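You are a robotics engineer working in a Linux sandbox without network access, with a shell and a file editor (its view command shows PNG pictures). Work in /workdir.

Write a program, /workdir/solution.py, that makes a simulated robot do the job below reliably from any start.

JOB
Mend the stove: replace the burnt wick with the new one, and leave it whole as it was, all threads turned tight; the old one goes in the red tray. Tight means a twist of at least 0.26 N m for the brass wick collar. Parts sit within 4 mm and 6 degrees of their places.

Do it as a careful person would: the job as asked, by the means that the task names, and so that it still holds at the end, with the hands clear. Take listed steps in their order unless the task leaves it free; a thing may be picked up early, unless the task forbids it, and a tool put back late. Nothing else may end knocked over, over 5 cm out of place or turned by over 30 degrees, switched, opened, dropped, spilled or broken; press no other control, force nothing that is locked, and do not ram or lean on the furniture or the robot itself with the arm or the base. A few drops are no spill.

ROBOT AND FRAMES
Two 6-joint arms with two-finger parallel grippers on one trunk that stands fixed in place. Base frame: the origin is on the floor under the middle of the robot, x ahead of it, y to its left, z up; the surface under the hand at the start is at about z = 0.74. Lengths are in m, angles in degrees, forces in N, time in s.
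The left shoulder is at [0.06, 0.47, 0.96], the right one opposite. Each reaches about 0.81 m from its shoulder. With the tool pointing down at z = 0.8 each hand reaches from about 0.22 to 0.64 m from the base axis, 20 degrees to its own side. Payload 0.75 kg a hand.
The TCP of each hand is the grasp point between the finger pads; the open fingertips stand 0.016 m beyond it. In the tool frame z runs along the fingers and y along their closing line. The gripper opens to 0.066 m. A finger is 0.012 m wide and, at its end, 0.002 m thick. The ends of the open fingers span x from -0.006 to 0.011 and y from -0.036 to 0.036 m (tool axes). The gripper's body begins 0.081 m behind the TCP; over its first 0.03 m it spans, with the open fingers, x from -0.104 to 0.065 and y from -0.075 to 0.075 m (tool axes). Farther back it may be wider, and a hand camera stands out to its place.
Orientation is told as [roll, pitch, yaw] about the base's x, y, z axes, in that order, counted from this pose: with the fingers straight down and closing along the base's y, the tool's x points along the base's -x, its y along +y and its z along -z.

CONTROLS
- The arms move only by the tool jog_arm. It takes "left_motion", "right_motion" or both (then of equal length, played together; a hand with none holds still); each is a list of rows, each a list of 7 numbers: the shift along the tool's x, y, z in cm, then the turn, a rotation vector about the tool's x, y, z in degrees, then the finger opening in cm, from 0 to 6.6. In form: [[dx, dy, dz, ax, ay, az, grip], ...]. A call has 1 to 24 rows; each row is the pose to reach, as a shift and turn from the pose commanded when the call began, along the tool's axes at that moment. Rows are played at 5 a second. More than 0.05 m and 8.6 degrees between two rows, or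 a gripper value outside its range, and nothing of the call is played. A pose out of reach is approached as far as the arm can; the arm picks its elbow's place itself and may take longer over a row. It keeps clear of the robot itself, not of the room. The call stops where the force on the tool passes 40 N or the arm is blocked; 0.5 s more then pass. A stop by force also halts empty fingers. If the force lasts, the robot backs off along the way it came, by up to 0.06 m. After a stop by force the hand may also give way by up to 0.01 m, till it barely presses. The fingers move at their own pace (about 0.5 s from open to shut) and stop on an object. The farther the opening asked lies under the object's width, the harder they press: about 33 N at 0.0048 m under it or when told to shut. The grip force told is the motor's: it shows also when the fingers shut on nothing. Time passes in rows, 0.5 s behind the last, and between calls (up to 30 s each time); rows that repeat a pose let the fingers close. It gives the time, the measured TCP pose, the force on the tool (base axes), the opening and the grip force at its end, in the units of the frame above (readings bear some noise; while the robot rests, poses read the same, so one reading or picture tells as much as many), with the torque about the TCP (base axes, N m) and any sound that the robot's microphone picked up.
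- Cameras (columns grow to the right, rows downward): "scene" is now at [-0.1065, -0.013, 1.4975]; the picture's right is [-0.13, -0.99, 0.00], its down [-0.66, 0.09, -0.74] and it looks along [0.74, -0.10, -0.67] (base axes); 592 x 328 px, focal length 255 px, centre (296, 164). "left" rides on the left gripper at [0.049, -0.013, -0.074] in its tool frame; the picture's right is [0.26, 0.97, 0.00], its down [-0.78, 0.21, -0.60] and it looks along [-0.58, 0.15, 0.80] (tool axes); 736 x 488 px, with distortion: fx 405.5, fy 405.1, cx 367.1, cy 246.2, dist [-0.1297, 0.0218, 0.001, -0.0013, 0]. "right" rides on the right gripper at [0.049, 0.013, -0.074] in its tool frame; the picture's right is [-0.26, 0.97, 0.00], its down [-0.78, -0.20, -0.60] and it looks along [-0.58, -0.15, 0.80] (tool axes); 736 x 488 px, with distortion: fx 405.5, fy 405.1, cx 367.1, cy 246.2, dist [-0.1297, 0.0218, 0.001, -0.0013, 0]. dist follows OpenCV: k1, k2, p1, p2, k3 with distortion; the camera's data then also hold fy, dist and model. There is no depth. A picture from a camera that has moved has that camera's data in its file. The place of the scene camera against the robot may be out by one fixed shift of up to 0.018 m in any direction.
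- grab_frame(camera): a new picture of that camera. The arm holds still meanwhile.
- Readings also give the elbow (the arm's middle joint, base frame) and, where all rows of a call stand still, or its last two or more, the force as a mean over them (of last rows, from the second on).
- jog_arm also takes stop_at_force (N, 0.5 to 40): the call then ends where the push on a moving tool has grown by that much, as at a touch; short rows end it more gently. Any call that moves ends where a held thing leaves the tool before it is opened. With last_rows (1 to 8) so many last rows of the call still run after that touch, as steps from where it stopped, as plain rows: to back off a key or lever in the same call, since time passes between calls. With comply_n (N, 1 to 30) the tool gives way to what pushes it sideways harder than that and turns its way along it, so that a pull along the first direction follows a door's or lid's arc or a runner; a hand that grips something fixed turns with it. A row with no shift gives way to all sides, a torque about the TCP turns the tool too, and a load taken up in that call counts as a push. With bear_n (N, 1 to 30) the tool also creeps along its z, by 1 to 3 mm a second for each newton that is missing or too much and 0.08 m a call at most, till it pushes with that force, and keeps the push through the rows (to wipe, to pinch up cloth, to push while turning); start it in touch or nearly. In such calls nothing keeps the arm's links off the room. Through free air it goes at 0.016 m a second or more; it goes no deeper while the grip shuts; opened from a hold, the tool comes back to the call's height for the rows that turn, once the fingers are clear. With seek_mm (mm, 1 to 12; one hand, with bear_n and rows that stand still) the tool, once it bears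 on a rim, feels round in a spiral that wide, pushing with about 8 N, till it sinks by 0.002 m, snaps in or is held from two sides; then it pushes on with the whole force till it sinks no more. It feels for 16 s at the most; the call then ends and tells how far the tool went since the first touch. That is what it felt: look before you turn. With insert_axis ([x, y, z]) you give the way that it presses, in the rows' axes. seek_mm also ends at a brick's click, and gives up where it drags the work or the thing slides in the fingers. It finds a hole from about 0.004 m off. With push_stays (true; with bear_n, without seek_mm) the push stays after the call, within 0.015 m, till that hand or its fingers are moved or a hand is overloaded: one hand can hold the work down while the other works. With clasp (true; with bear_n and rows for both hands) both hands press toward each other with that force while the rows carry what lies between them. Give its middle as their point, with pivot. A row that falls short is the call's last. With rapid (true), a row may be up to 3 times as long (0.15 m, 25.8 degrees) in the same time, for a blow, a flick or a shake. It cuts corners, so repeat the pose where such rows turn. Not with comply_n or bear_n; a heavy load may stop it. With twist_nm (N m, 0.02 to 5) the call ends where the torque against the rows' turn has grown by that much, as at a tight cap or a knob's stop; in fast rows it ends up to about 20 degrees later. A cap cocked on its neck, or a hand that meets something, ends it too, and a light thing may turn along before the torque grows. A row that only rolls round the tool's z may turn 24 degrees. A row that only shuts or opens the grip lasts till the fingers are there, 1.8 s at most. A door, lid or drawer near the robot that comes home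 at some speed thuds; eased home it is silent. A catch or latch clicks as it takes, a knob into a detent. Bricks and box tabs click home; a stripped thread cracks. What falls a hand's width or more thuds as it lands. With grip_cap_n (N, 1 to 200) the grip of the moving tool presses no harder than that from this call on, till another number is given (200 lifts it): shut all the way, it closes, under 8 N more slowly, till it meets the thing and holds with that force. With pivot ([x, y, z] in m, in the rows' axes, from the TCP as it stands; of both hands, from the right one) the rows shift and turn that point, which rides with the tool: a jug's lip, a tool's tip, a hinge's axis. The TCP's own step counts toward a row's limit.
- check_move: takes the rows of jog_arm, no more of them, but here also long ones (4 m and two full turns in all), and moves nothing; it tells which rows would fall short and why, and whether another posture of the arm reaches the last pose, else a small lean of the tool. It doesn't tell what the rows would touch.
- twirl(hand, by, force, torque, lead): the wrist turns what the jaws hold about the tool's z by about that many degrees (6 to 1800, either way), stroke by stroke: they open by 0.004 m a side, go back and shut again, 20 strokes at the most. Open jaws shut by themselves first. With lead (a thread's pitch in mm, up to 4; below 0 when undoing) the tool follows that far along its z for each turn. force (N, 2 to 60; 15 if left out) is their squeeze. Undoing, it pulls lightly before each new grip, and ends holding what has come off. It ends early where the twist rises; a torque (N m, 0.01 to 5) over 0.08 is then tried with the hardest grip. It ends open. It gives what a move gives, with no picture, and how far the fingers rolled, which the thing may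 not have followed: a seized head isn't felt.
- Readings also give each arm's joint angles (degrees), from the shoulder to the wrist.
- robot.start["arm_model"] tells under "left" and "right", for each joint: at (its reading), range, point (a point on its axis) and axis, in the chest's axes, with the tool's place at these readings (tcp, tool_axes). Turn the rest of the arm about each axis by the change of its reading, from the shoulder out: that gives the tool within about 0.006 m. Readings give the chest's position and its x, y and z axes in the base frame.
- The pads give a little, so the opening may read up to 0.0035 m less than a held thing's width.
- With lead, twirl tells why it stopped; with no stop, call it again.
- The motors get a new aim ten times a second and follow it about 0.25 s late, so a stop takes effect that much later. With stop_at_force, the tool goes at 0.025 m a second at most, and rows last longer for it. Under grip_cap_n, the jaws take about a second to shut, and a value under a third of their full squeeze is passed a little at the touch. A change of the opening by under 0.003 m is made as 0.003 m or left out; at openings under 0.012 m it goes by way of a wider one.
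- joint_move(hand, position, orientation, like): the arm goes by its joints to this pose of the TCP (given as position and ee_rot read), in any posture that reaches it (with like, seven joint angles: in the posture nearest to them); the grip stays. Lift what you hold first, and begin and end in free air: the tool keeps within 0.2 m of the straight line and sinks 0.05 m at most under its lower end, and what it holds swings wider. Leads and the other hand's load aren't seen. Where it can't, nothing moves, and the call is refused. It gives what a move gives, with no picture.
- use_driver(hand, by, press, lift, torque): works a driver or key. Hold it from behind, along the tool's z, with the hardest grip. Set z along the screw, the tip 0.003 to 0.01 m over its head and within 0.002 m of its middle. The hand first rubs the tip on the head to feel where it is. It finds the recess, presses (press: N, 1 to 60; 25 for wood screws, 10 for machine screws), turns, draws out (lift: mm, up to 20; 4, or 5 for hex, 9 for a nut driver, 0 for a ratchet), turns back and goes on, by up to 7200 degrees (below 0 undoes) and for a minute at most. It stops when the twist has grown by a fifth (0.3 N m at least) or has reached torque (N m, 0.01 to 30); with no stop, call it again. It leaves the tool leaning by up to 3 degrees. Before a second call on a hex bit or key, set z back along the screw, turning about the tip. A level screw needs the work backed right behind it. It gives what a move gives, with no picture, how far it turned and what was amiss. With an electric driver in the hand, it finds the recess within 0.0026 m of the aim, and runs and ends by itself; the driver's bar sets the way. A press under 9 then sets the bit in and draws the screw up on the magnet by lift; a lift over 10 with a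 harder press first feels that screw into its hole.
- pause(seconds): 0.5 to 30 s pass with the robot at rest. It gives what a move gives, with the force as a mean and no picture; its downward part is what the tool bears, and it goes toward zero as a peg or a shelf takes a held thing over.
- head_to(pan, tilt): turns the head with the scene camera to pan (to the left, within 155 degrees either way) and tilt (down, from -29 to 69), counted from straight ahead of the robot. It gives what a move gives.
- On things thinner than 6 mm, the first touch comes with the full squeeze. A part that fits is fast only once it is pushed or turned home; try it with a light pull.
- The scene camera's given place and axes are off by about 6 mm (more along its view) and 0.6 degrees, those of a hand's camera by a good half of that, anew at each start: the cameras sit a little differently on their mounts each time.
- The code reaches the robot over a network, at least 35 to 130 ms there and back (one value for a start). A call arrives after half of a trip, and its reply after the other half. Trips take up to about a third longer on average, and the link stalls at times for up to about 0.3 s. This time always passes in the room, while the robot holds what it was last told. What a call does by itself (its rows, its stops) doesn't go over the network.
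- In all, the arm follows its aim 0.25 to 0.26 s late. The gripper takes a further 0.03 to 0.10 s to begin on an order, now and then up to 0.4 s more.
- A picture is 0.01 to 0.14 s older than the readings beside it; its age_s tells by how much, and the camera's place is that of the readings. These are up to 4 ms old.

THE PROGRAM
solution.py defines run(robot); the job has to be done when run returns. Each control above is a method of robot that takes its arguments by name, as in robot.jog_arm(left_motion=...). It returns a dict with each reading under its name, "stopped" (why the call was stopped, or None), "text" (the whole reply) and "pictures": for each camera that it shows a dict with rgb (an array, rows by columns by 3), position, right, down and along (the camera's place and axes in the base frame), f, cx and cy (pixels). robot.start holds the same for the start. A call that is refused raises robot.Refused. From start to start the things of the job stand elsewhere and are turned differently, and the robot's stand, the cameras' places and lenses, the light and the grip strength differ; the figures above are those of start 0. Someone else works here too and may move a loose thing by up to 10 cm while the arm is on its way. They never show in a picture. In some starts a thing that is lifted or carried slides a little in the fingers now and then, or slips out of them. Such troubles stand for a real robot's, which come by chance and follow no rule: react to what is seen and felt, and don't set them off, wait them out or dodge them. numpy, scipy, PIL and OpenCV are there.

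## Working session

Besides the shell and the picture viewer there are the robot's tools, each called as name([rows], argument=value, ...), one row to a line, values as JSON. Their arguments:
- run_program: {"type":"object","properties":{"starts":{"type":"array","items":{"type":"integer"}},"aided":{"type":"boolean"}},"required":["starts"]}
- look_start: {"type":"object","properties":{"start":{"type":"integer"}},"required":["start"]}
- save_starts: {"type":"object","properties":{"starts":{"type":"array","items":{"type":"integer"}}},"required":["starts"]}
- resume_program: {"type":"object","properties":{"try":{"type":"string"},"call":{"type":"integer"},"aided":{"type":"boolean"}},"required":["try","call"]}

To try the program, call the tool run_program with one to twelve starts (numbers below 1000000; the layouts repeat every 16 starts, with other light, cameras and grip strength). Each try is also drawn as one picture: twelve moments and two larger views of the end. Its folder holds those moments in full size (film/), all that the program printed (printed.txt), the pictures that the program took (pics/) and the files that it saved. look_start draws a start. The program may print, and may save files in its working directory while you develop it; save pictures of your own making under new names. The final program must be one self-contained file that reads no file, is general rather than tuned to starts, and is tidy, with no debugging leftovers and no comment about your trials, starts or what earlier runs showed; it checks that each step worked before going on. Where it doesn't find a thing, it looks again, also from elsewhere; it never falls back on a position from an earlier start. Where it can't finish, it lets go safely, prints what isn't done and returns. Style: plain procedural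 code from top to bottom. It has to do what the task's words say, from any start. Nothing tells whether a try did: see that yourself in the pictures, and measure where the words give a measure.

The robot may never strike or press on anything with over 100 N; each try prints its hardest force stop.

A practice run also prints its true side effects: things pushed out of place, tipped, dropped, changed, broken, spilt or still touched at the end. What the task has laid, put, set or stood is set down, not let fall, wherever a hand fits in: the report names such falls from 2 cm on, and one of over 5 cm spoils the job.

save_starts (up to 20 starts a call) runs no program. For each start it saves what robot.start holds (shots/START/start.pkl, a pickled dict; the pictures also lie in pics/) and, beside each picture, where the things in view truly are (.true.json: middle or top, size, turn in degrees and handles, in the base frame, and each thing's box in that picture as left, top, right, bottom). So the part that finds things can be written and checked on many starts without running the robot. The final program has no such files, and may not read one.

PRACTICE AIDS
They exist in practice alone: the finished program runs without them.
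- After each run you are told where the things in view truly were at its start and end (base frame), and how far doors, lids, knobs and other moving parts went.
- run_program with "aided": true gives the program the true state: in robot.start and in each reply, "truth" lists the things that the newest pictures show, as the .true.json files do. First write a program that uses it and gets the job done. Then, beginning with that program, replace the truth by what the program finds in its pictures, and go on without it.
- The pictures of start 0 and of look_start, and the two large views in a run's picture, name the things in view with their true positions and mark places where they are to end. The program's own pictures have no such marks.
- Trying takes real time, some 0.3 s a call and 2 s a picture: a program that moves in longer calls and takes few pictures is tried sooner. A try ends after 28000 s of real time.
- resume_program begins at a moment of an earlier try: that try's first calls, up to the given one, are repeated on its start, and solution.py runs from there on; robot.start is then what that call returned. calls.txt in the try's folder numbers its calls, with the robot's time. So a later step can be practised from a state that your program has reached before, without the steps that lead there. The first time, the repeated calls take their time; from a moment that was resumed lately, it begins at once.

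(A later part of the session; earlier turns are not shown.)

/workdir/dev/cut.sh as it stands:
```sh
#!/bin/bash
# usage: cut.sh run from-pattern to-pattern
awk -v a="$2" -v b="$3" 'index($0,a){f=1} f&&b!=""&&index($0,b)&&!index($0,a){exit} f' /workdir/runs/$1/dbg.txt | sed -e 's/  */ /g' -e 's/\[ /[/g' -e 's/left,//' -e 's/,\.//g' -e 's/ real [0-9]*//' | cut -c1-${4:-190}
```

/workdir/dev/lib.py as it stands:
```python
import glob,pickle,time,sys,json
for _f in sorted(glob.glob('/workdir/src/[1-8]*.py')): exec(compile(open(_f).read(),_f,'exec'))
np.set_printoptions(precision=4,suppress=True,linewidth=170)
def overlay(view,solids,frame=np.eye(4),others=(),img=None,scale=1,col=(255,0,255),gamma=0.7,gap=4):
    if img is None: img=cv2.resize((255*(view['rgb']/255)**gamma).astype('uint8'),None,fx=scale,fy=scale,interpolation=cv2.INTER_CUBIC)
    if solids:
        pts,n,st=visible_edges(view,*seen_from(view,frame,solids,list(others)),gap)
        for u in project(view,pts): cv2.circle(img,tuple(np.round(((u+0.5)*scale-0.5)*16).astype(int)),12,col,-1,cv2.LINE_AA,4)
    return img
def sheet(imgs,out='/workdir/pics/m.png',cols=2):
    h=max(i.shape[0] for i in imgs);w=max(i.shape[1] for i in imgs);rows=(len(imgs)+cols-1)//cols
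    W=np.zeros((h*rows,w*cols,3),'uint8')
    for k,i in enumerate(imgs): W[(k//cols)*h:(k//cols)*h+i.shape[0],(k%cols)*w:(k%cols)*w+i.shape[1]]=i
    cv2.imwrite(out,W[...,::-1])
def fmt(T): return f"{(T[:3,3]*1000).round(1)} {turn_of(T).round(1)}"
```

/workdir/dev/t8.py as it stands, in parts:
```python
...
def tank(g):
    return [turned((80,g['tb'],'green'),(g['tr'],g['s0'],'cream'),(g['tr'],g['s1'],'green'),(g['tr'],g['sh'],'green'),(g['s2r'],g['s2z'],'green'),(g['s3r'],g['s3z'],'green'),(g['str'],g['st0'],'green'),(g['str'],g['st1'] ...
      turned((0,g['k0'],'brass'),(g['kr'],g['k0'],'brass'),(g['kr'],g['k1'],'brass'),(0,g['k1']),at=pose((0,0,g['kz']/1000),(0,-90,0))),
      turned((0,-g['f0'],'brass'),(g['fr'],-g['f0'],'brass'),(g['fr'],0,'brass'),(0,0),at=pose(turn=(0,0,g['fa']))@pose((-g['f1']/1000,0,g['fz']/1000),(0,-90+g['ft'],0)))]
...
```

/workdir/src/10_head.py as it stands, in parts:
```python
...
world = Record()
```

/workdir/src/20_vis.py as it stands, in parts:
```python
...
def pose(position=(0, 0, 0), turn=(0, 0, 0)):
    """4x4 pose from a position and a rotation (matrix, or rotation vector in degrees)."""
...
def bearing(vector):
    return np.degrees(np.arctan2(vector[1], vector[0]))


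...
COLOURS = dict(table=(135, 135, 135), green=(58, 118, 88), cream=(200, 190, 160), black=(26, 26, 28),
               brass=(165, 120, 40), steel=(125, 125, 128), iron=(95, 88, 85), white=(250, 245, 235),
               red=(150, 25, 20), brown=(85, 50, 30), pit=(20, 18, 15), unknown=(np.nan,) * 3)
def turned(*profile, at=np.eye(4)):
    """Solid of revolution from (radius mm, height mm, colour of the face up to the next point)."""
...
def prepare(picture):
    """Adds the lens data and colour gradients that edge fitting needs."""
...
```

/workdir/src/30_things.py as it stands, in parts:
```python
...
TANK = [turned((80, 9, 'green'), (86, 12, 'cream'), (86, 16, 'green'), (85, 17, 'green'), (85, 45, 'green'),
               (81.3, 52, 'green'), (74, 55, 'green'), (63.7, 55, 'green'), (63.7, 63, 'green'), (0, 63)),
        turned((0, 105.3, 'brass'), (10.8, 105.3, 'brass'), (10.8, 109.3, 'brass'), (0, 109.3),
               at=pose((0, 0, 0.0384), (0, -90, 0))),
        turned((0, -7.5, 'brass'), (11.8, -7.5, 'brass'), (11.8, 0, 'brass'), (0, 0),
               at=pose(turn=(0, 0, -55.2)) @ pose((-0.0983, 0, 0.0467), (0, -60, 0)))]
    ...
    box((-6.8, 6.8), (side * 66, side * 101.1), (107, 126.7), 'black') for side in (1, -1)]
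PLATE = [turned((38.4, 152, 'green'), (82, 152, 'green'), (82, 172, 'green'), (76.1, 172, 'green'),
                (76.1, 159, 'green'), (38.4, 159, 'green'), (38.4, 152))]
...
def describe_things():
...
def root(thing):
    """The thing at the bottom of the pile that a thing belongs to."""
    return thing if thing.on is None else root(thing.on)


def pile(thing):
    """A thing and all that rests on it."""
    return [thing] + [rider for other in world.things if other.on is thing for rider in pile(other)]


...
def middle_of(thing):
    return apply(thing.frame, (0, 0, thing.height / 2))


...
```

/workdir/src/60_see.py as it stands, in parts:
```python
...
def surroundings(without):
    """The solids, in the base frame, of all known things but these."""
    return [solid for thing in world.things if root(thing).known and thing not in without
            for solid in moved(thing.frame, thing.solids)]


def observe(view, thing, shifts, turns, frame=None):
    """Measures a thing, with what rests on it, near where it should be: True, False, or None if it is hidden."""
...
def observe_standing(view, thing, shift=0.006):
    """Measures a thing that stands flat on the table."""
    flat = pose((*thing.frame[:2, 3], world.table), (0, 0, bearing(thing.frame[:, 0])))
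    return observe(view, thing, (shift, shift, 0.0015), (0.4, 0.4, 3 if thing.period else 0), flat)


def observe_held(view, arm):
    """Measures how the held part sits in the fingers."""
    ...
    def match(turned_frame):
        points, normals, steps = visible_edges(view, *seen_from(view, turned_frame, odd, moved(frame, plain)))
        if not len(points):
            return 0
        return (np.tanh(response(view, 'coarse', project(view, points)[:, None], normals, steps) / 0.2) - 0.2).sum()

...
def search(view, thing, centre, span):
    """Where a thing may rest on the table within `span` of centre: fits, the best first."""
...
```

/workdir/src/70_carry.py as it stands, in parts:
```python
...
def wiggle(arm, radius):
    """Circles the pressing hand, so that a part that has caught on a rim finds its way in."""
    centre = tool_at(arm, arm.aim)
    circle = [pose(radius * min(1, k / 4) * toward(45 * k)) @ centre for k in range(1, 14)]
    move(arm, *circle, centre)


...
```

```bash
cd /workdir && cat >> dev/lib.py <<'E'
import io,types
class _U(pickle.Unpickler):
    def find_class(s,m,n): return Record if n=='Record' else super().find_class(m,n)
def load_view(run,n,remodel=True):
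    d=pickle.load(open(f'/workdir/runs/{run}/v/{n:03d}.pkl','rb'))
    describe_things();fresh={t.name:t.solids for t in world.things}
    vars(world).update(_U(io.BytesIO(d['world'])).load())
    if remodel:
        for t in world.things: t.solids=fresh[t.name]
    v=prepare(d['pic']);v.update(pose=d['pose'],cover=d['cover'],truth=d['truth'],hand=d['hand'],call=d['call']);return v
E
cat > dev/t20.py <<'E'
exec(open('/workdir/dev/lib.py').read())
ims=[]
for run,n,part in (('017_start15',8,'rest'),('017_start1',44,'collar'),('017_start1',12,'plate'),('017_start1',39,'collar')):
    v=load_view(run,n);p=getattr(world,part)
    if part=='plate':
        ims.append(overlay(v,p.solids,p.frame,gamma=0.55,gap=7));continue
    observe_standing(v,world.tank);observe(v,p,(0.001,0.001,0.002),(1,1,0))
    im=overlay(v,world.tank.solids,world.tank.frame,surroundings([world.tank]),gamma=0.55,gap=7,col=(255,255,0))
    ims.append(overlay(v,p.solids,p.frame,surroundings([p]),img=im,gap=7))
sheet(ims)
E
python3 dev/t20.py
```

```text
(no output)
```

View /workdir/pics/m.png

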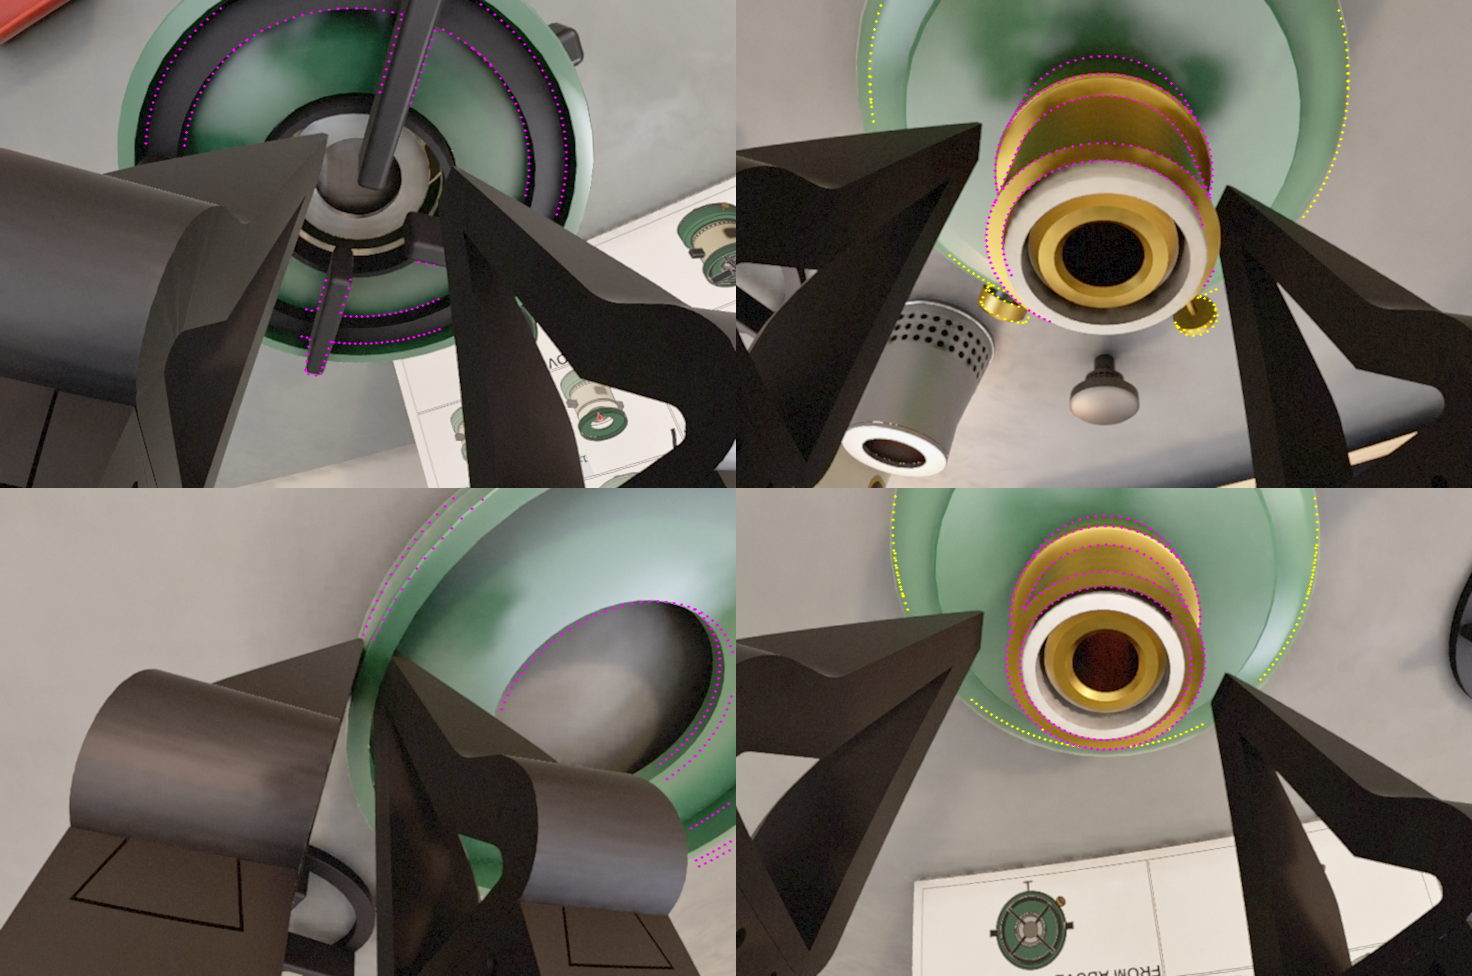

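```bash
cd /workdir && grep -n "^bring\|^screw\|^unscrew\|END" runs/017_start0/dbg.txt | cut -c1-100; dev/cut.sh 017_start0 'bring(chimney,tank' 'bring(top plate,chim' | grep -v '^ look\|let_go\|set_fing' | head -60
```

```text
38:bring(pan rest,table) [call 16 t 38 real 47]
118:bring(top plate,table) [call 47 t 104 real 146]
146:bring(chimney,table) [call 62 t 135 real 194]
174:bring(burner cone,table) [call 81 t 175 real 264]
202:bring(flame spreader,table) [call 100 t 215 real 327]
230:unscrew_collar(left) [call 116 t 245 real 371]
292:bring(wick collar,table) [call 170 t 356 real 556]
308:bring(burnt wick,red tray) [call 181 t 379 real 587]
382:bring(new wick,tank) [call 225 t 468 real 692]
413:bring(wick collar,tank) [call 247 t 517 real 738]
443:screw_on_collar(left) [call 269 t 560 real 787]
514:bring(flame spreader,tank) [call 335 t 700 real 943]
544:bring(burner cone,tank) [call 356 t 740 real 976]
604:bring(chimney,tank) [call 401 t 829 real 1052]
749:bring(top plate,chimney) [call 500 t 1024 real 1296]
778:bring(pan rest,top plate) [call 520 t 1065 real 1338]
878:END calls 577 t 1198.7 real 1464 cpu 59
bring(chimney,tank) [call 401 t 829]
 plan_carry(chimney,tank) -> left lean 0
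 pick_up(chimney) [call 401 t 829]
 travel(.) -> calls 1 p=[366.1 536.5 888.7] err=[-1.8 -1.4 0.9] 0.5deg F=[1.2 0.7 0.4] Tz=-0.01 gap=30.0 q6=-90.8
 observe(.,chimney) -> True sh 0.88 n 152 moved [0.2 -0.4 0.2] [-0.1 -0. -0. ] at [402.4 548.2 740.3] tilt 0.5 truth d=[-0. -2. -0.] tilt 0 yaw -43.0
 move(.) -> calls 1 p=[365.7 535.7 853.1] err=[-2.4 -1.8 0.1] 0.4deg F=[0.3 -0.8 -0.7] Tz=0.04 gap=30.0 q6=-91.1
 settle(0.0013) -> calls 1 p=[367.6 536.8 852.9] err=[-0.5 -0.8 -0.1] 0.3deg F=[1.5 0.2 -1.1] Tz=0.01 gap=30.0 q6=-91.8
 lift_off(left) [call 406 t 840]
 move(.,{'step': 0.007}) -> calls 1 p=[365.9 537.1 871.6] err=[-2.1 -0.5 -2.6] 0.5deg F=[0.3 0.1 -3. ] Tz=0.02 gap=3.4 q6=-91.9
 settle(0.005) -> calls 0 p=[365.9 537.1 871.6] err=[-2.1 -0.5 -2.6] 0.5deg F=[0.3 0.1 -3. ] Tz=0.02 gap=3.4 q6=-91.9
 set_down(tank) [call 407 t 843]
 travel(.) -> calls 2 p=[515.9 170.3 1010. ] err=[2.8 -0.2 -9.2] 0.8deg F=[5.9 -4.2 -0.9] Tz=-0.02 gap=3.1 q6=-92.0
 observe_held(.,left) -> True sh 0.84 n 108 moved [-2.5 1.5 -6.9] [1.1 1.3 0.1] at [547. 155.1 890.9] tilt 0.6 truth d=[0. -1. 0.] tilt 1 yaw -90.0
 observe(.,tank) -> None 
 lower(.,0.007) [call 410 t 850]
 move(.) -> calls 1 p=[518. 168.2 923.7] err=[0.5 0.2 -5.4] 0.6deg F=[-1.5 1.2 -3.5] Tz=0.01 gap=3.1 q6=-92.1
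 settle(0.0008) -> calls 5 p=[517.3 168.5 929.8] err=[-0.2 0.5 0.7] 0.1deg F=[0.3 -0.9 -4.5] Tz=0.04 gap=3.1 q6=-92.1
 move(.,{'step': 0.004}) -> calls 1 p=[519.1 167.1 915.9] err=[1.6 -0.9 4.8] 0.8deg F=[5.1 -2.5 -0.4] Tz=0.02 gap=3.1 q6=-92.1
 lower(.,0.007) -> True
 move(.) -> calls 1 p=[518.2 167.9 950.3] err=[-0.9 0.8 -0.6] 0.7deg F=[-5.6 3.5 -2.6] Tz=-0.02 gap=30.2 q6=-91.6
 observe(.,tank) -> True sh 0.75 n 154 moved [-1. 0.2 -0.3] [-0. 0.4 -0.7] at [547.9 152. 740.2] tilt 0.4 truth d=[7. -1. -27.] tilt 0 yaw -92.0
 observe(.,chimney) -> True sh 0.87 n 148 moved [-0. 0. 0.] [0. 0.1 -0. ] at [551.1 150.2 796.5] tilt 0.5 truth d=[-1. -2. -0.] tilt 0 yaw -90.0
 in_place chimney tank False [2.8 -1.8 0.3] [-0.4 -0.5 0.1]
 plan_carry(chimney,tank) -> left lean 0
 pick_up(chimney) [call 421 t 870]
 travel(.) -> calls 1 p=[520.1 165.6 945.6] err=[0.2 -2.1 1.3] 0.4deg F=[2.7 -2.5 0.9] Tz=0.03 gap=30.2 q6=-91.2
 observe(.,tank) -> True sh 0.78 n 161 moved [0.9 -0.2 -0.2] [-0. 0.2 -0.2] at [548.7 151.7 740.3] tilt 0.2 truth d=[8. -1. -27.] tilt 0 yaw -92.0
 observe(.,chimney) -> True sh 0.87 n 152 moved [-0. 0. 0.] [0. 0.1 -0. ] at [551.6 150. 796.7] tilt 0.5 truth d=[-1. -3. 0.] tilt 0 yaw -90.0
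 move(.) -> calls 1 p=[520.7 166.1 908.2] err=[0.4 -1.5 -1.2] 0.4deg F=[5.3 -3.2 3.5] Tz=0.01 gap=30.2 q6=-91.3
 settle(0.0013) -> calls 1 p=[519.5 167.3 909. ] err=[-0.8 -0.3 -0.4] 0.4deg F=[2.4 -1.1 1.1] Tz=0.01 gap=30.2 q6=-91.6
 lift_off(left) [call 426 t 880]
 move(.,{'step': 0.007}) -> calls 1 p=[516.9 169.4 1009.6] err=[-0.2 -0.3 -8.9] 1.0deg F=[5. -3.5 -1.1] Tz=0.02 gap=3.4 q6=-91.6
 settle(0.005) -> calls 1 p=[516.7 170.7 1017.5] err=[-0.3 1. -1. ] 0.5deg F=[-4.7 2.3 -4.9] Tz=-0.03 gap=3.4 q6=-91.8
 set_down(tank) [call 428 t 886]
 travel(.) -> calls 1 p=[514.8 171.7 1018.3] err=[0.2 1.4 0.1] 0.4deg F=[-1.2 1.1 -3.7] Tz=0.0 gap=3.4 q6=-91.8
 observe_held(.,left) -> True sh 0.83 n 90 moved [-0.4 -0.2 0.5] [-0.3 -0.2 -0. ] at [548.3 152.9 907. ] tilt 1.8 truth d=[0. -2. 0.] tilt 1 yaw -90.0
 observe(.,tank) -> None 
 lower(.,0.007) [call 430 t 889]
 move(.) -> calls 1 p=[519.3 168. 925.4] err=[0.8 -0.1 3.5] 0.3deg F=[3.2 -1.1 -2.4] Tz=-0.09 gap=3.4 q6=-91.7
 settle(0.0008) -> calls 5 p=[519.3 167.3 922. ] err=[0.9 -0.8 0.2] 0.4deg F=[4.3 -4.1 -2.1] Tz=-0.01 gap=3.4 q6=-91.4
 move(.,{'step': 0.004}) -> calls 1 p=[520.4 166.5 909. ] err=[2. -1.6 5.1] 0.8deg F=[-0.1 -0.3 -2.9] Tz=0.0 gap=3.4 q6=-91.4
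 lower(.,0.007) -> True
 move(.) -> calls 1 p=[520.3 166.3 942.6] err=[-0.1 -0.1 -1.3] 0.4deg F=[-2.3 2.2 -1.8] Tz=-0.02 gap=30.2 q6=-90.9
 observe(.,tank) -> True sh 0.77 n 162 moved [0. 0. -0.3] [-0.1 0.3 0.2] at [548.6 151.7 740.2] tilt 0.4 truth d=[8. -1. -27.] tilt 0 yaw -92.0
 observe(.,chimney) -> True sh 0.87 n 153 moved [-0. 0. 0.] [0. 0.1 -0. ] at [552. 149.4 796.8] tilt 0.5 truth d=[-0. -2. 0.] tilt 0 yaw -90.0
 in_place chimney tank False [3.1 -2.3 0.6] [-0.4 -0.5 0.1]
 plan_carry(chimney,tank) -> left lean 0
 pick_up(chimney) [call 441 t 909]
 travel(.) -> calls 1 p=[520. 166.5 941.4] err=[-0.7 -0.5 -3.2] 0.9deg F=[-3.1 1.6 -2. ] Tz=0.02 gap=30.2 q6=-91.0
 observe(.,tank) -> True sh 0.76 n 160 moved [0.3 -0. -0.4] [-0. 0.3 0. ] at [548.7 151.7 740.1] tilt 0.3 truth d=[8. -1. -27.] tilt 0 yaw -92.0
 observe(.,chimney) -> True sh 0.86 n 151 moved [-0. 0. 0.] [-0. 0.1 -0. ] at [552. 149.3 796.7] tilt 0.5 truth d=[-0. -2. 0.] tilt 0 yaw -90.0
 move(.) -> calls 1 p=[521.3 165.7 908.3] err=[0.6 -1.2 -1.2] 0.5deg F=[1.8 -1.8 -0.5] Tz=0.02 gap=30.2 q6=-91.1
 settle(0.0013) -> calls 2 p=[521.3 166.1 909.7] err=[0.6 -0.7 0.2] 0.3deg F=[2.5 -0.7 0.3] Tz=0.06 gap=30.2 q6=-91.7
 lift_off(left) [call 447 t 920]
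 move(.,{'step': 0.007}) -> calls 1 p=[518.1 169.1 1010.4] err=[0.7 0.1 -8.4] 0.9deg F=[-4.5 2.5 -5. ] Tz=0.02 gap=3.1 q6=-91.7
 settle(0.005) -> calls 1 p=[518.3 169.4 1015.2] err=[0.9 0.4 -3.6] 0.5deg F=[3.1 -2.1 -1.6] Tz=0.01 gap=3.1 q6=-91.7
 set_down(tank) [call 449 t 927]
 travel(.) -> calls 1 p=[517.4 170.6 1021.6] err=[1.1 0.9 2.7] 0.3deg F=[0.5 0.2 -3.4] Tz=-0.03 gap=3.1 q6=-91.7
 observe_held(.,left) -> True sh 0.83 n 92 moved [1.7 -0.8 0.2] [-0.3 -0.3 -0.1] at [552.4 151.6 909.6] tilt 2.4 truth d=[-0. -2. 0.] tilt 2 yaw -89.0
 observe(.,tank) -> None 
```

```bash
cd /workdir && cat > dev/t21.py <<'E'
import re,sys,numpy as np
for run in sys.argv[1:]:
    print(run);cur='';out=[]
    for l in open(f'/workdir/runs/{run}/dbg.txt'):
        m=re.match(r'bring\((.*?)\)',l)
        if m:
            if out: print('  ',cur.ljust(26),' | '.join(out))
            cur=m[1];out=[]
        if 'wiggle(' in l: out.append('WIG')
        m=re.search(r"move\((\w+),\.,\{'step': 0.004\}\).*p=\[(.*?)\] err=\[(.*?)\].*F=\[(.*?)\]",l)
        if m:
            p=np.array(m[2].split(),float);e=np.array(m[3].split(),float);F=np.array(m[4].split(),float)
            r=p[:2]-(60,470 if m[1]=='left' else -470);r/=np.linalg.norm(r)
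            out.append(f"r {e[:2]@r:4.1f} t {np.cross(r,e[:2]):4.1f} z {e[2]:4.1f} Fz {F[2]:4.1f}")
    print('  ',cur.ljust(26),' | '.join(out))
E
python3 dev/t21.py 017_start1 017_start7 017_start0 2>/dev/null | cut -c1-200; grep -h "in_place" runs/017_start[017]/dbg.txt | grep -v table | cut -c1-100
```

```text
017_start1
   pan rest,table             r  3.4 t -0.2 z  5.3 Fz  0.4
   top plate,table            r  4.0 t -0.2 z  6.5 Fz  3.9
   chimney,table              r  1.9 t -0.2 z  5.1 Fz  0.9
   burner cone,table          r  2.9 t  0.7 z  6.2 Fz  4.1
   flame spreader,table       r  4.5 t -0.6 z  6.1 Fz  1.1 | r -0.4 t  0.1 z -3.3 Fz -1.4
   wick collar,table          r  3.4 t  1.5 z  4.5 Fz  5.7
   burnt wick,red tray        r  2.2 t  0.7 z  5.3 Fz -0.2
   new wick,tank              r  2.1 t  0.2 z  2.5 Fz  0.7 | r  1.6 t  0.5 z  4.9 Fz  3.7
   wick collar,tank           r  2.6 t -0.4 z -0.0 Fz -0.4 | r  2.9 t  0.7 z  5.3 Fz  1.2
   flame spreader,tank        r  1.1 t  0.5 z  4.8 Fz -1.1 | r  2.1 t  0.3 z  4.0 Fz -0.8
   burner cone,tank           r -0.9 t  0.4 z -1.7 Fz -1.8 | r  1.0 t  1.5 z  5.2 Fz  3.5
   chimney,tank               r  1.5 t  0.5 z  4.6 Fz  0.6
   top plate,chimney          r  5.3 t  0.7 z 16.9 Fz  8.0 | WIG | WIG | WIG
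   pan rest,top plate         r  0.7 t  0.7 z  5.0 Fz -2.7
017_start7
   pan rest,table             r  1.6 t -1.4 z  4.9 Fz -2.7
   top plate,table            r  2.7 t -0.6 z  3.8 Fz -3.7
   chimney,table              r  2.0 t -0.0 z  4.5 Fz  2.4
   burner cone,table          r  1.9 t -1.3 z  4.0 Fz  2.1
   flame spreader,table       r  5.0 t  0.3 z  5.5 Fz  1.3 | r -1.6 t -0.3 z -2.3 Fz -2.3
   wick collar,table          r  2.5 t -0.3 z  4.8 Fz  3.5
   burnt wick,red tray        r  3.8 t  0.6 z  5.7 Fz  2.5
   new wick,tank              r  1.2 t -0.1 z  2.4 Fz  0.4 | r  0.2 t  0.1 z  4.4 Fz -0.2
   wick collar,tank           r  2.1 t -0.4 z  2.7 Fz  0.2 | r  0.4 t -0.1 z  3.8 Fz -0.1
   flame spreader,tank        r  0.8 t  0.2 z  1.7 Fz -0.5 | r  1.7 t -0.3 z  3.9 Fz  3.6
   burner cone,tank           r  1.3 t -0.1 z  4.0 Fz -0.1 | r  1.4 t  0.2 z  5.7 Fz -0.4
   chimney,tank               r  1.5 t  1.2 z  4.4 Fz  3.1
   top plate,chimney          r  1.7 t  0.2 z  4.9 Fz -1.5
   pan rest,top plate         r  1.1 t  0.2 z  5.0 Fz -2.2 | r  1.6 t -1.1 z  4.3 Fz -2.1
017_start0
   pan rest,table             r  2.7 t -0.2 z  4.0 Fz -1.9
   top plate,table            r  2.4 t  0.4 z  5.4 Fz -1.8
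   chimney,table              r  1.5 t  0.2 z  4.5 Fz  2.3
   burner cone,table          r  4.2 t -0.2 z  6.0 Fz  1.8
   flame spreader,table       r  4.0 t -0.3 z  5.8 Fz  1.2 | r -1.1 t -0.2 z -1.3 Fz -1.4
   wick collar,table          r  2.4 t  0.3 z  5.6 Fz  4.6
   burnt wick,red tray        r  3.3 t -0.3 z  7.7 Fz  0.9 | r  2.7 t -0.6 z  4.9 Fz  2.5
   new wick,tank              r  1.7 t -0.3 z  0.1 Fz  0.7 | r  1.9 t  0.3 z  4.4 Fz  0.1
   wick collar,tank           r -0.9 t  0.7 z -4.7 Fz -1.2 | r  1.3 t -0.1 z  3.3 Fz  5.9
   flame spreader,tank        r  1.0 t  1.0 z  0.5 Fz  0.5 | r  1.0 t  0.9 z  3.5 Fz -0.2
   burner cone,tank           r  2.6 t  0.0 z  3.7 Fz -0.3 | r  2.9 t -0.4 z  4.8 Fz  0.6 | r  2.2 t  0.1 z  1.4 Fz -0.9 | r  1.5 t -0.5 z  5.3 Fz -1.7
   chimney,tank               r  1.8 t  0.1 z  4.8 Fz -0.4 | r  2.6 t -0.2 z  5.1 Fz -2.9 | r  2.0 t  0.6 z  5.1 Fz  4.8 | r  2.1 t  0.3 z  5.4 Fz  4.7 | r  1.7 t  0.2 z  5.8 Fz  2.9
   top plate,chimney          r  1.4 t -0.1 z  5.7 Fz  2.7
   pan rest,top plate         r  1.4 t -0.2 z  3.9 Fz -3.1
  in_place burnt wick red tray True [-1.6 -0.9 -0.3] [  -0.8   -0.  -117.1]
  in_place new wick tank True [ 2.1 -1.2 -1.6] [-0.4  0.2 19.1]
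  in_place wick collar tank True [ 0.9 -0.8 -1.7] [-0.1  0.1 38.5]
  in_place flame spreader tank True [ 1.   0.3 -1.5] [ 0.1  0.3 -0.7]
  in_place burner cone tank False [ 2.8 -2.3 -0.2] [-0.3 -0.5  0.4]
  in_place burner cone tank True [ 1.7 -1.7  0.3] [-0.3 -0.5  0.6]
  in_place chimney tank False [ 2.8 -1.8  0.3] [-0.4 -0.5  0.1]
  in_place chimney tank False [ 3.1 -2.3  0.6] [-0.4 -0.5  0.1]
  in_place chimney tank False [ 3.  -1.1  0.5] [-0.4 -0.4  0.2]
  in_place chimney tank False [ 3.1 -1.6  1. ] [-0.4 -0.6 -0. ]
  in_place chimney tank True [ 2.6 -1.4  1.2] [-0.3 -0.5  0.1]
  in_place top plate chimney True [ 1.  -1.5  0.4] [-0.1 -0.3  1.2]
  in_place burnt wick red tray True [-0.2 -1.6 -0.3] [  0.5   1.2 -79.9]
  in_place new wick tank True [ 1.6 -0.2 -0.9] [ 0.1  0.5 17.2]
  in_place wick collar tank True [ 2.9 -0.5  0.2] [ 0.2  0.3 35.2]
  in_place flame spreader tank True [ 1.7 -0.5 -1. ] [-0.   0.4  5.5]
  in_place burner cone tank True [2.  1.9 0.2] [ 0.4 -0.5  6.7]
  in_place chimney tank True [ 2.7 -0.2  0.1] [-0.1 -0.5 -0. ]
  in_place top plate chimney True [ 1.2 -1.2  0.4] [0.2 0.1 6.5]
  in_place pan rest top plate True [0.5 1.8 1.4] [1.9 0.5 0.8]
  in_place burnt wick red tray True [-0.6 -3.4  0.5] [ -0.2   0.7 -77. ]
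  in_place new wick tank True [ 1.9 -0.6 -1.9] [-0.4 -0.8 30. ]
  in_place wick collar tank True [ 0.5 -0.2 -1.3] [-0.1 -0.1 37.3]
  in_place flame spreader tank True [ 1.4 -0.7 -0.9] [ 0.3 -0.1  2.7]
  in_place burner cone tank True [ 2.6 -0.8  0.6] [-0.3 -0.8  3.3]
  in_place chimney tank True [2.2 0.1 0.8] [-0.3 -0.   0.2]
  in_place top plate chimney True [ 1.7 -0.7 -0.1] [-0.1  0.1  1. ]
  in_place pan rest top plate False [0.1 1.7 1.7] [ 2.8 -0.2  0.3]
  in_place pan rest top plate True [ 0.6 -1.4 -0.9] [-0.2 -0.1 -0.3]
```

```bash
cd /workdir && cat > dev/t22.py <<'E'
exec(open('/workdir/dev/lib.py').read())
ims=[]
for run,n in (('017_start1',20),('017_start7',37),('017_start0',38),('017_start7',41),('017_start0',43),('017_start1',35)):
    v=load_view(run,n)
    ims.append(cv2.resize(overlay(v,[],gamma=0.8),None,fx=0.66,fy=0.66,interpolation=cv2.INTER_AREA))
sheet(ims,cols=3)
E
python3 dev/t22.py; dev/cut.sh 017_start1 'bring(top plate,chim' 'bring(pan rest,top' | grep -v 'let_go\|set_fing'
```

```text
bring(top plate,chimney) [call 357 t 713]
 plan_carry(top plate,chimney) -> left lean 0
 pick_up(top plate) [call 357 t 713]
 travel(.) -> calls 1 p=[548. 695.4 799.5] err=[-4.9 0.5 -1.6] 0.4deg F=[-1. -0.2 -0.2] Tz=-0.03 gap=29.5 q6=-91.0
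 look 56 left call 359
 observe(.,top plate) -> True sh 0.62 n 127 moved [0.3 -0.1 0.1] [-0. -0.1 -0. ] at [623.7 730.7 741.2] tilt 0.1 truth d=[6. -0. 1.] tilt 0 yaw -42.0
 move(.) -> calls 1 p=[549.9 694.4 763.8] err=[-3.3 -0.4 -2.3] 0.3deg F=[4.6 2.3 0.1] Tz=0.02 gap=29.6 q6=-90.9
 settle(0.0013) -> calls 5 p=[555. 694.2 765.5] err=[1.8 -0.6 -0.6] 0.6deg F=[5.1 2.5 -0.6] Tz=0.04 gap=29.5 q6=-91.0
 lift_off(left) [call 366 t 732]
 move(.,{'step': 0.007}) -> calls 1 p=[551.1 693. 779.1] err=[-2.1 -1.8 -7. ] 0.9deg F=[0.1 0.2 -3.4] Tz=0.0 gap=4.9 q6=-91.1
 settle(0.005) -> calls 1 p=[552.4 696. 782.8] err=[-0.8 1.1 -3.3] 0.2deg F=[5.3 2.3 -3.8] Tz=-0.08 gap=4.9 q6=-91.1
 set_down(chimney) [call 368 t 736]
 travel(.) -> calls 2 p=[480.2 279.8 950.3] err=[1.3 -0.7 1.3] 0.3deg F=[2.1 -0.6 -2.7] Tz=-0.03 gap=4.9 q6=-90.9
 look 57 left call 371
 observe_held(.,left) -> True sh 0.62 n 75 moved [0.4 0.1 -1.4] [0.5 0.8 0. ] at [554. 252.4 924.5] tilt 0.8 truth d=[1. 0. -0.] tilt 1 yaw -91.0
 observe(.,tank) -> True sh 0.64 n 80 moved [2.9 -2.2 -2.8] [-0.2 -0.3 3.5] at [552.9 250.7 736.7] tilt 0.3 truth d=[12. -2. -31.] tilt 0 yaw -92.0
 lower(.,0.011) [call 371 t 743]
 move(.) -> calls 1 p=[481.1 271.6 934.2] err=[3. -2.5 4.2] 0.8deg F=[4.4 -2.6 -2.6] Tz=0.01 gap=4.9 q6=-86.5
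 settle(0.0008) -> calls 5 p=[479.6 274.3 930.2] err=[1.5 0.2 0.2] 0.4deg F=[1.6 -0.8 -2.2] Tz=-0.03 gap=4.9 q6=-86.6
 move(.,{'step': 0.004}) -> calls 1 p=[483.3 272.5 924.9] err=[5.1 -1.6 16.9] 2.3deg F=[-1. 0.4 8. ] Tz=-0.03 gap=4.9 q6=-86.6
 wiggle(0.003) [call 378 t 757]
 move(.) -> calls 1 p=[482.8 272.4 924. ] err=[4.7 -1.7 16. ] 2.3deg F=[-4. 2.7 6.8] Tz=0.06 gap=4.9 q6=-86.5
 wiggle(0.005) [call 379 t 762]
 move(.) -> calls 1 p=[482.8 272.4 923.5] err=[4.6 -1.7 15.5] 2.5deg F=[-1.8 0. 6.6] Tz=0.06 gap=4.9 q6=-86.4
 wiggle(0.007) [call 380 t 766]
 move(.) -> calls 1 p=[479.3 273.2 915. ] err=[1.2 -0.9 7. ] 0.8deg F=[1.5 -0.6 5.2] Tz=0.1 gap=4.9 q6=-86.4
 lower(.,0.011) -> True
 move(.) -> calls 1 p=[480. 272.1 947.6] err=[0.4 -0.6 -2.3] 0.4deg F=[0.5 -0.3 -0.7] Tz=0.03 gap=30.0 q6=-85.5
 look 58 left call 385
 observe(.,tank) -> True sh 0.48 n 147 moved [0.6 1.9 0.2] [0.1 -0.3 0.4] at [553.6 252.7 739.7] tilt 0.3 truth d=[12. -0. -28.] tilt 0 yaw -92.0
 observe(.,top plate) -> True sh 0.77 n 138 moved [-0.3 -0.8 -2.6] [0.7 0.7 -0. ] at [555.7 250.9 892.1] tilt 0.4 truth d=[1. 1. 0.] tilt 0 yaw -87.0
 in_place top plate chimney True [1.2 -1.2 0.4] [0.2 0.1 6.5]
```

View /workdir/pics/m.png

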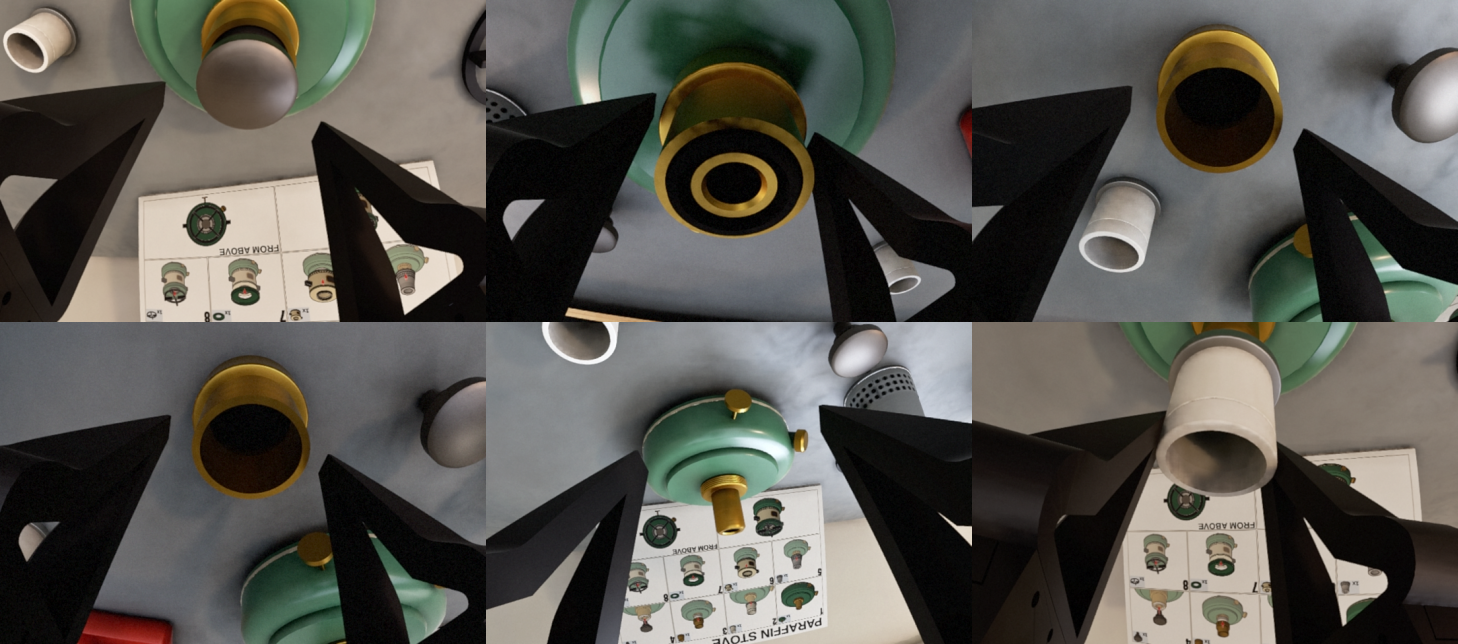

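```bash
cd /workdir && cat > dev/t23.py <<'E'
exec(open('/workdir/dev/lib.py').read())
import re
def looks(run):
    L=open(f'/workdir/runs/{run}/dbg.txt').read().split('\n');out=[]
    for k,l in enumerate(L):
        m=re.search(r'look (\d+) left',l)
        if m and 'observe(.,tank' in L[k+1] and 'observe(.,' in L[k+2]: out.append((int(m[1]),re.search(r'observe\(\.,([^,]*)',L[k+2])[1]))
    return out
variant=sys.argv[1]
if variant=='b':
    COLOURS['bottle']=(35,75,55)
    TANK[0]=turned((80, 9, 'green'), (86, 12, 'cream'), (86, 16, 'green'), (85, 17, 'green'), (85, 45, 'green'),
               (81.3, 52, 'green'), (74, 55, 'unknown'), (70,55,'bottle'),(63.7, 55, 'green'), (63.7, 63, 'green'), (0, 63))
PLATE[0]=turned((38.4, 152, 'green'), (82, 152, 'green'), (82, 172, 'green'), (76.1, 172, 'unknown'),(76.1, 159, 'green'), (38.4, 159, 'green'), (38.4, 152))
R={}
for run in sys.argv[2:]:
    for n,name in looks(run):
        v=load_view(run,n);p=next(t for t in world.things if t.name==name)
        if not p.on or root(p) is not world.tank: continue
        observe(v,p,(0.003,0.003,0.003),(2,2,3 if p.period else 0));sp=0
        top=middle_of(p).copy();T=world.tank
        for t in pile(T)[1:]:
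            rel=inv(T.frame)@t.frame
            t.frame=T.frame@pose((0,0,rel[2,3] if t is world.collar else t.seat),(0,0,bearing(rel[:,0]) if t.period else 0))
        _l=locate;res=[]
        def locate(*a,**k): r=_l(*a,**k);res.append(r);return r
        observe_standing(v,T,0.003);d=(middle_of(p)-top)*1000
        observe(v,p,(0.002,0.002,0.002),(2,2,3 if p.period else 0));locate=_l
        ty=next((x['yaw'] for k,x in v['truth'].items() if 'tank' in k),np.nan)+90
        R.setdefault(name,[]).append([*d,res[0]['share'],res[-1]['share'],bearing(T.frame[:,0])-ty])
for k,r in R.items():
    r=np.array(r);print(k.ljust(15),len(r),'mean',np.nanmean(r,0).round(2),'sd',np.nanstd(r,0).round(2),'min sh',r[:,3:5].min(0).round(2),'max yaw',np.nanmax(abs(r[:,5])).round(1))
E
export OMP_NUM_THREADS=1 OPENBLAS_NUM_THREADS=1; python3 dev/t23.py a 017_start1 017_start7 017_start0 017_start15 > /tmp/a.txt & python3 dev/t23.py b 017_start1 017_start7 017_start0 017_start15 > /tmp/b.txt; wait; cat /tmp/a.txt; echo; cat /tmp/b.txt
```

```text
pan rest        23 mean [-0.36  0.58  0.55  0.5   0.43 -0.13] sd [0.86 0.88 0.95 0.04 0.04 0.87] min sh [0.36 0.36] max yaw 2.7
top plate       6 mean [-0.03 -0.07 -0.36  0.65  0.81  0.31] sd [0.07 0.1  0.55 0.06 0.02 0.94] min sh [0.55 0.79] max yaw 1.7
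chimney         14 mean [-0.01  0.06  0.04  0.83  0.87  0.23] sd [0.06 0.05 0.08 0.03 0.01 0.99] min sh [0.74 0.86] max yaw 3.2
burner cone     8 mean [-0.53 -0.05  0.27  0.64  0.63  0.4 ] sd [0.22 0.22 0.11 0.04 0.02 2.13] min sh [0.57 0.6 ] max yaw 4.6
flame spreader  6 mean [ 0.06 -0.04 -0.03  0.7   0.92  0.17] sd [0.1  0.08 0.1  0.08 0.02 2.01] min sh [0.59 0.89] max yaw 3.5
wick collar     39 mean [-0.08  0.01 -0.44  0.53  0.79  0.23] sd [0.14 0.13 0.81 0.06 0.05 1.15] min sh [0.39 0.68] max yaw 3.5
burnt wick      3 mean [-0.36  0.08  1.28  0.6   0.82  0.41] sd [0.13 0.02 0.56 0.03 0.01 0.55] min sh [0.57 0.8 ] max yaw 1.0
new wick        3 mean [-0.62  0.18  0.66  0.58  0.77  0.39] sd [0.78 0.26 0.74 0.08 0.02 0.53] min sh [0.5  0.74] max yaw 0.9

pan rest        23 mean [-0.36  0.58  0.55  0.5   0.43 -0.13] sd [0.86 0.88 0.95 0.04 0.04 0.87] min sh [0.36 0.36] max yaw 2.7
top plate       6 mean [-0.03 -0.07 -0.35  0.65  0.81  0.28] sd [0.07 0.1  0.54 0.06 0.02 0.92] min sh [0.56 0.78] max yaw 1.6
chimney         14 mean [-0.01  0.06  0.04  0.83  0.87  0.24] sd [0.06 0.05 0.08 0.03 0.01 1.  ] min sh [0.74 0.86] max yaw 3.2
burner cone     8 mean [-0.53 -0.05  0.28  0.56  0.62  0.4 ] sd [0.21 0.2  0.1  0.03 0.02 2.13] min sh [0.5 0.6] max yaw 4.6
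flame spreader  6 mean [ 0.04 -0.03 -0.01  0.6   0.92  0.17] sd [0.11 0.08 0.12 0.07 0.02 2.01] min sh [0.5  0.89] max yaw 3.5
wick collar     39 mean [-0.09  0.02 -0.43  0.49  0.79  0.16] sd [0.14 0.15 0.81 0.05 0.05 1.13] min sh [0.36 0.68] max yaw 3.5
burnt wick      3 mean [-0.37  0.08  1.27  0.56  0.81  0.41] sd [0.13 0.03 0.54 0.03 0.01 0.55] min sh [0.52 0.8 ] max yaw 1.0
new wick        3 mean [-0.64  0.18  0.71  0.53  0.76  0.39] sd [0.77 0.26 0.73 0.07 0.01 0.53] min sh [0.45 0.74] max yaw 0.9
```

```bash
cd /workdir && python3 - <<'E'
import re
s=open('src/30_things.py').read()
s=s.replace("(82, 172, 'green'), (76.1, 172, 'green'),","(82, 172, 'green'), (76.1, 172, 'unknown'),")
open('src/30_things.py','w').write(s)
E
cat > dev/t24.py <<'E'
exec(open('/workdir/dev/lib.py').read())
ims=[]
for run,n in (('017_start15',8),('017_start0',8),('017_start1',10),('017_start1',9)):
    v=load_view(run,n);p=world.rest
    if n==9: observe_held(v,world.worker)
    else:
        if n==8: observe_standing(v,world.tank)
        print(observe(v,p,(0.002,0.002,0.002),(2,2,3)))
    im=overlay(v,p.solids,p.frame,surroundings([p]),gamma=0.45,gap=7,scale=1.5)
    ims.append(im[:600,130:930])
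sheet(ims)
E
python3 dev/t24.py
```

```text
True
True
True
```

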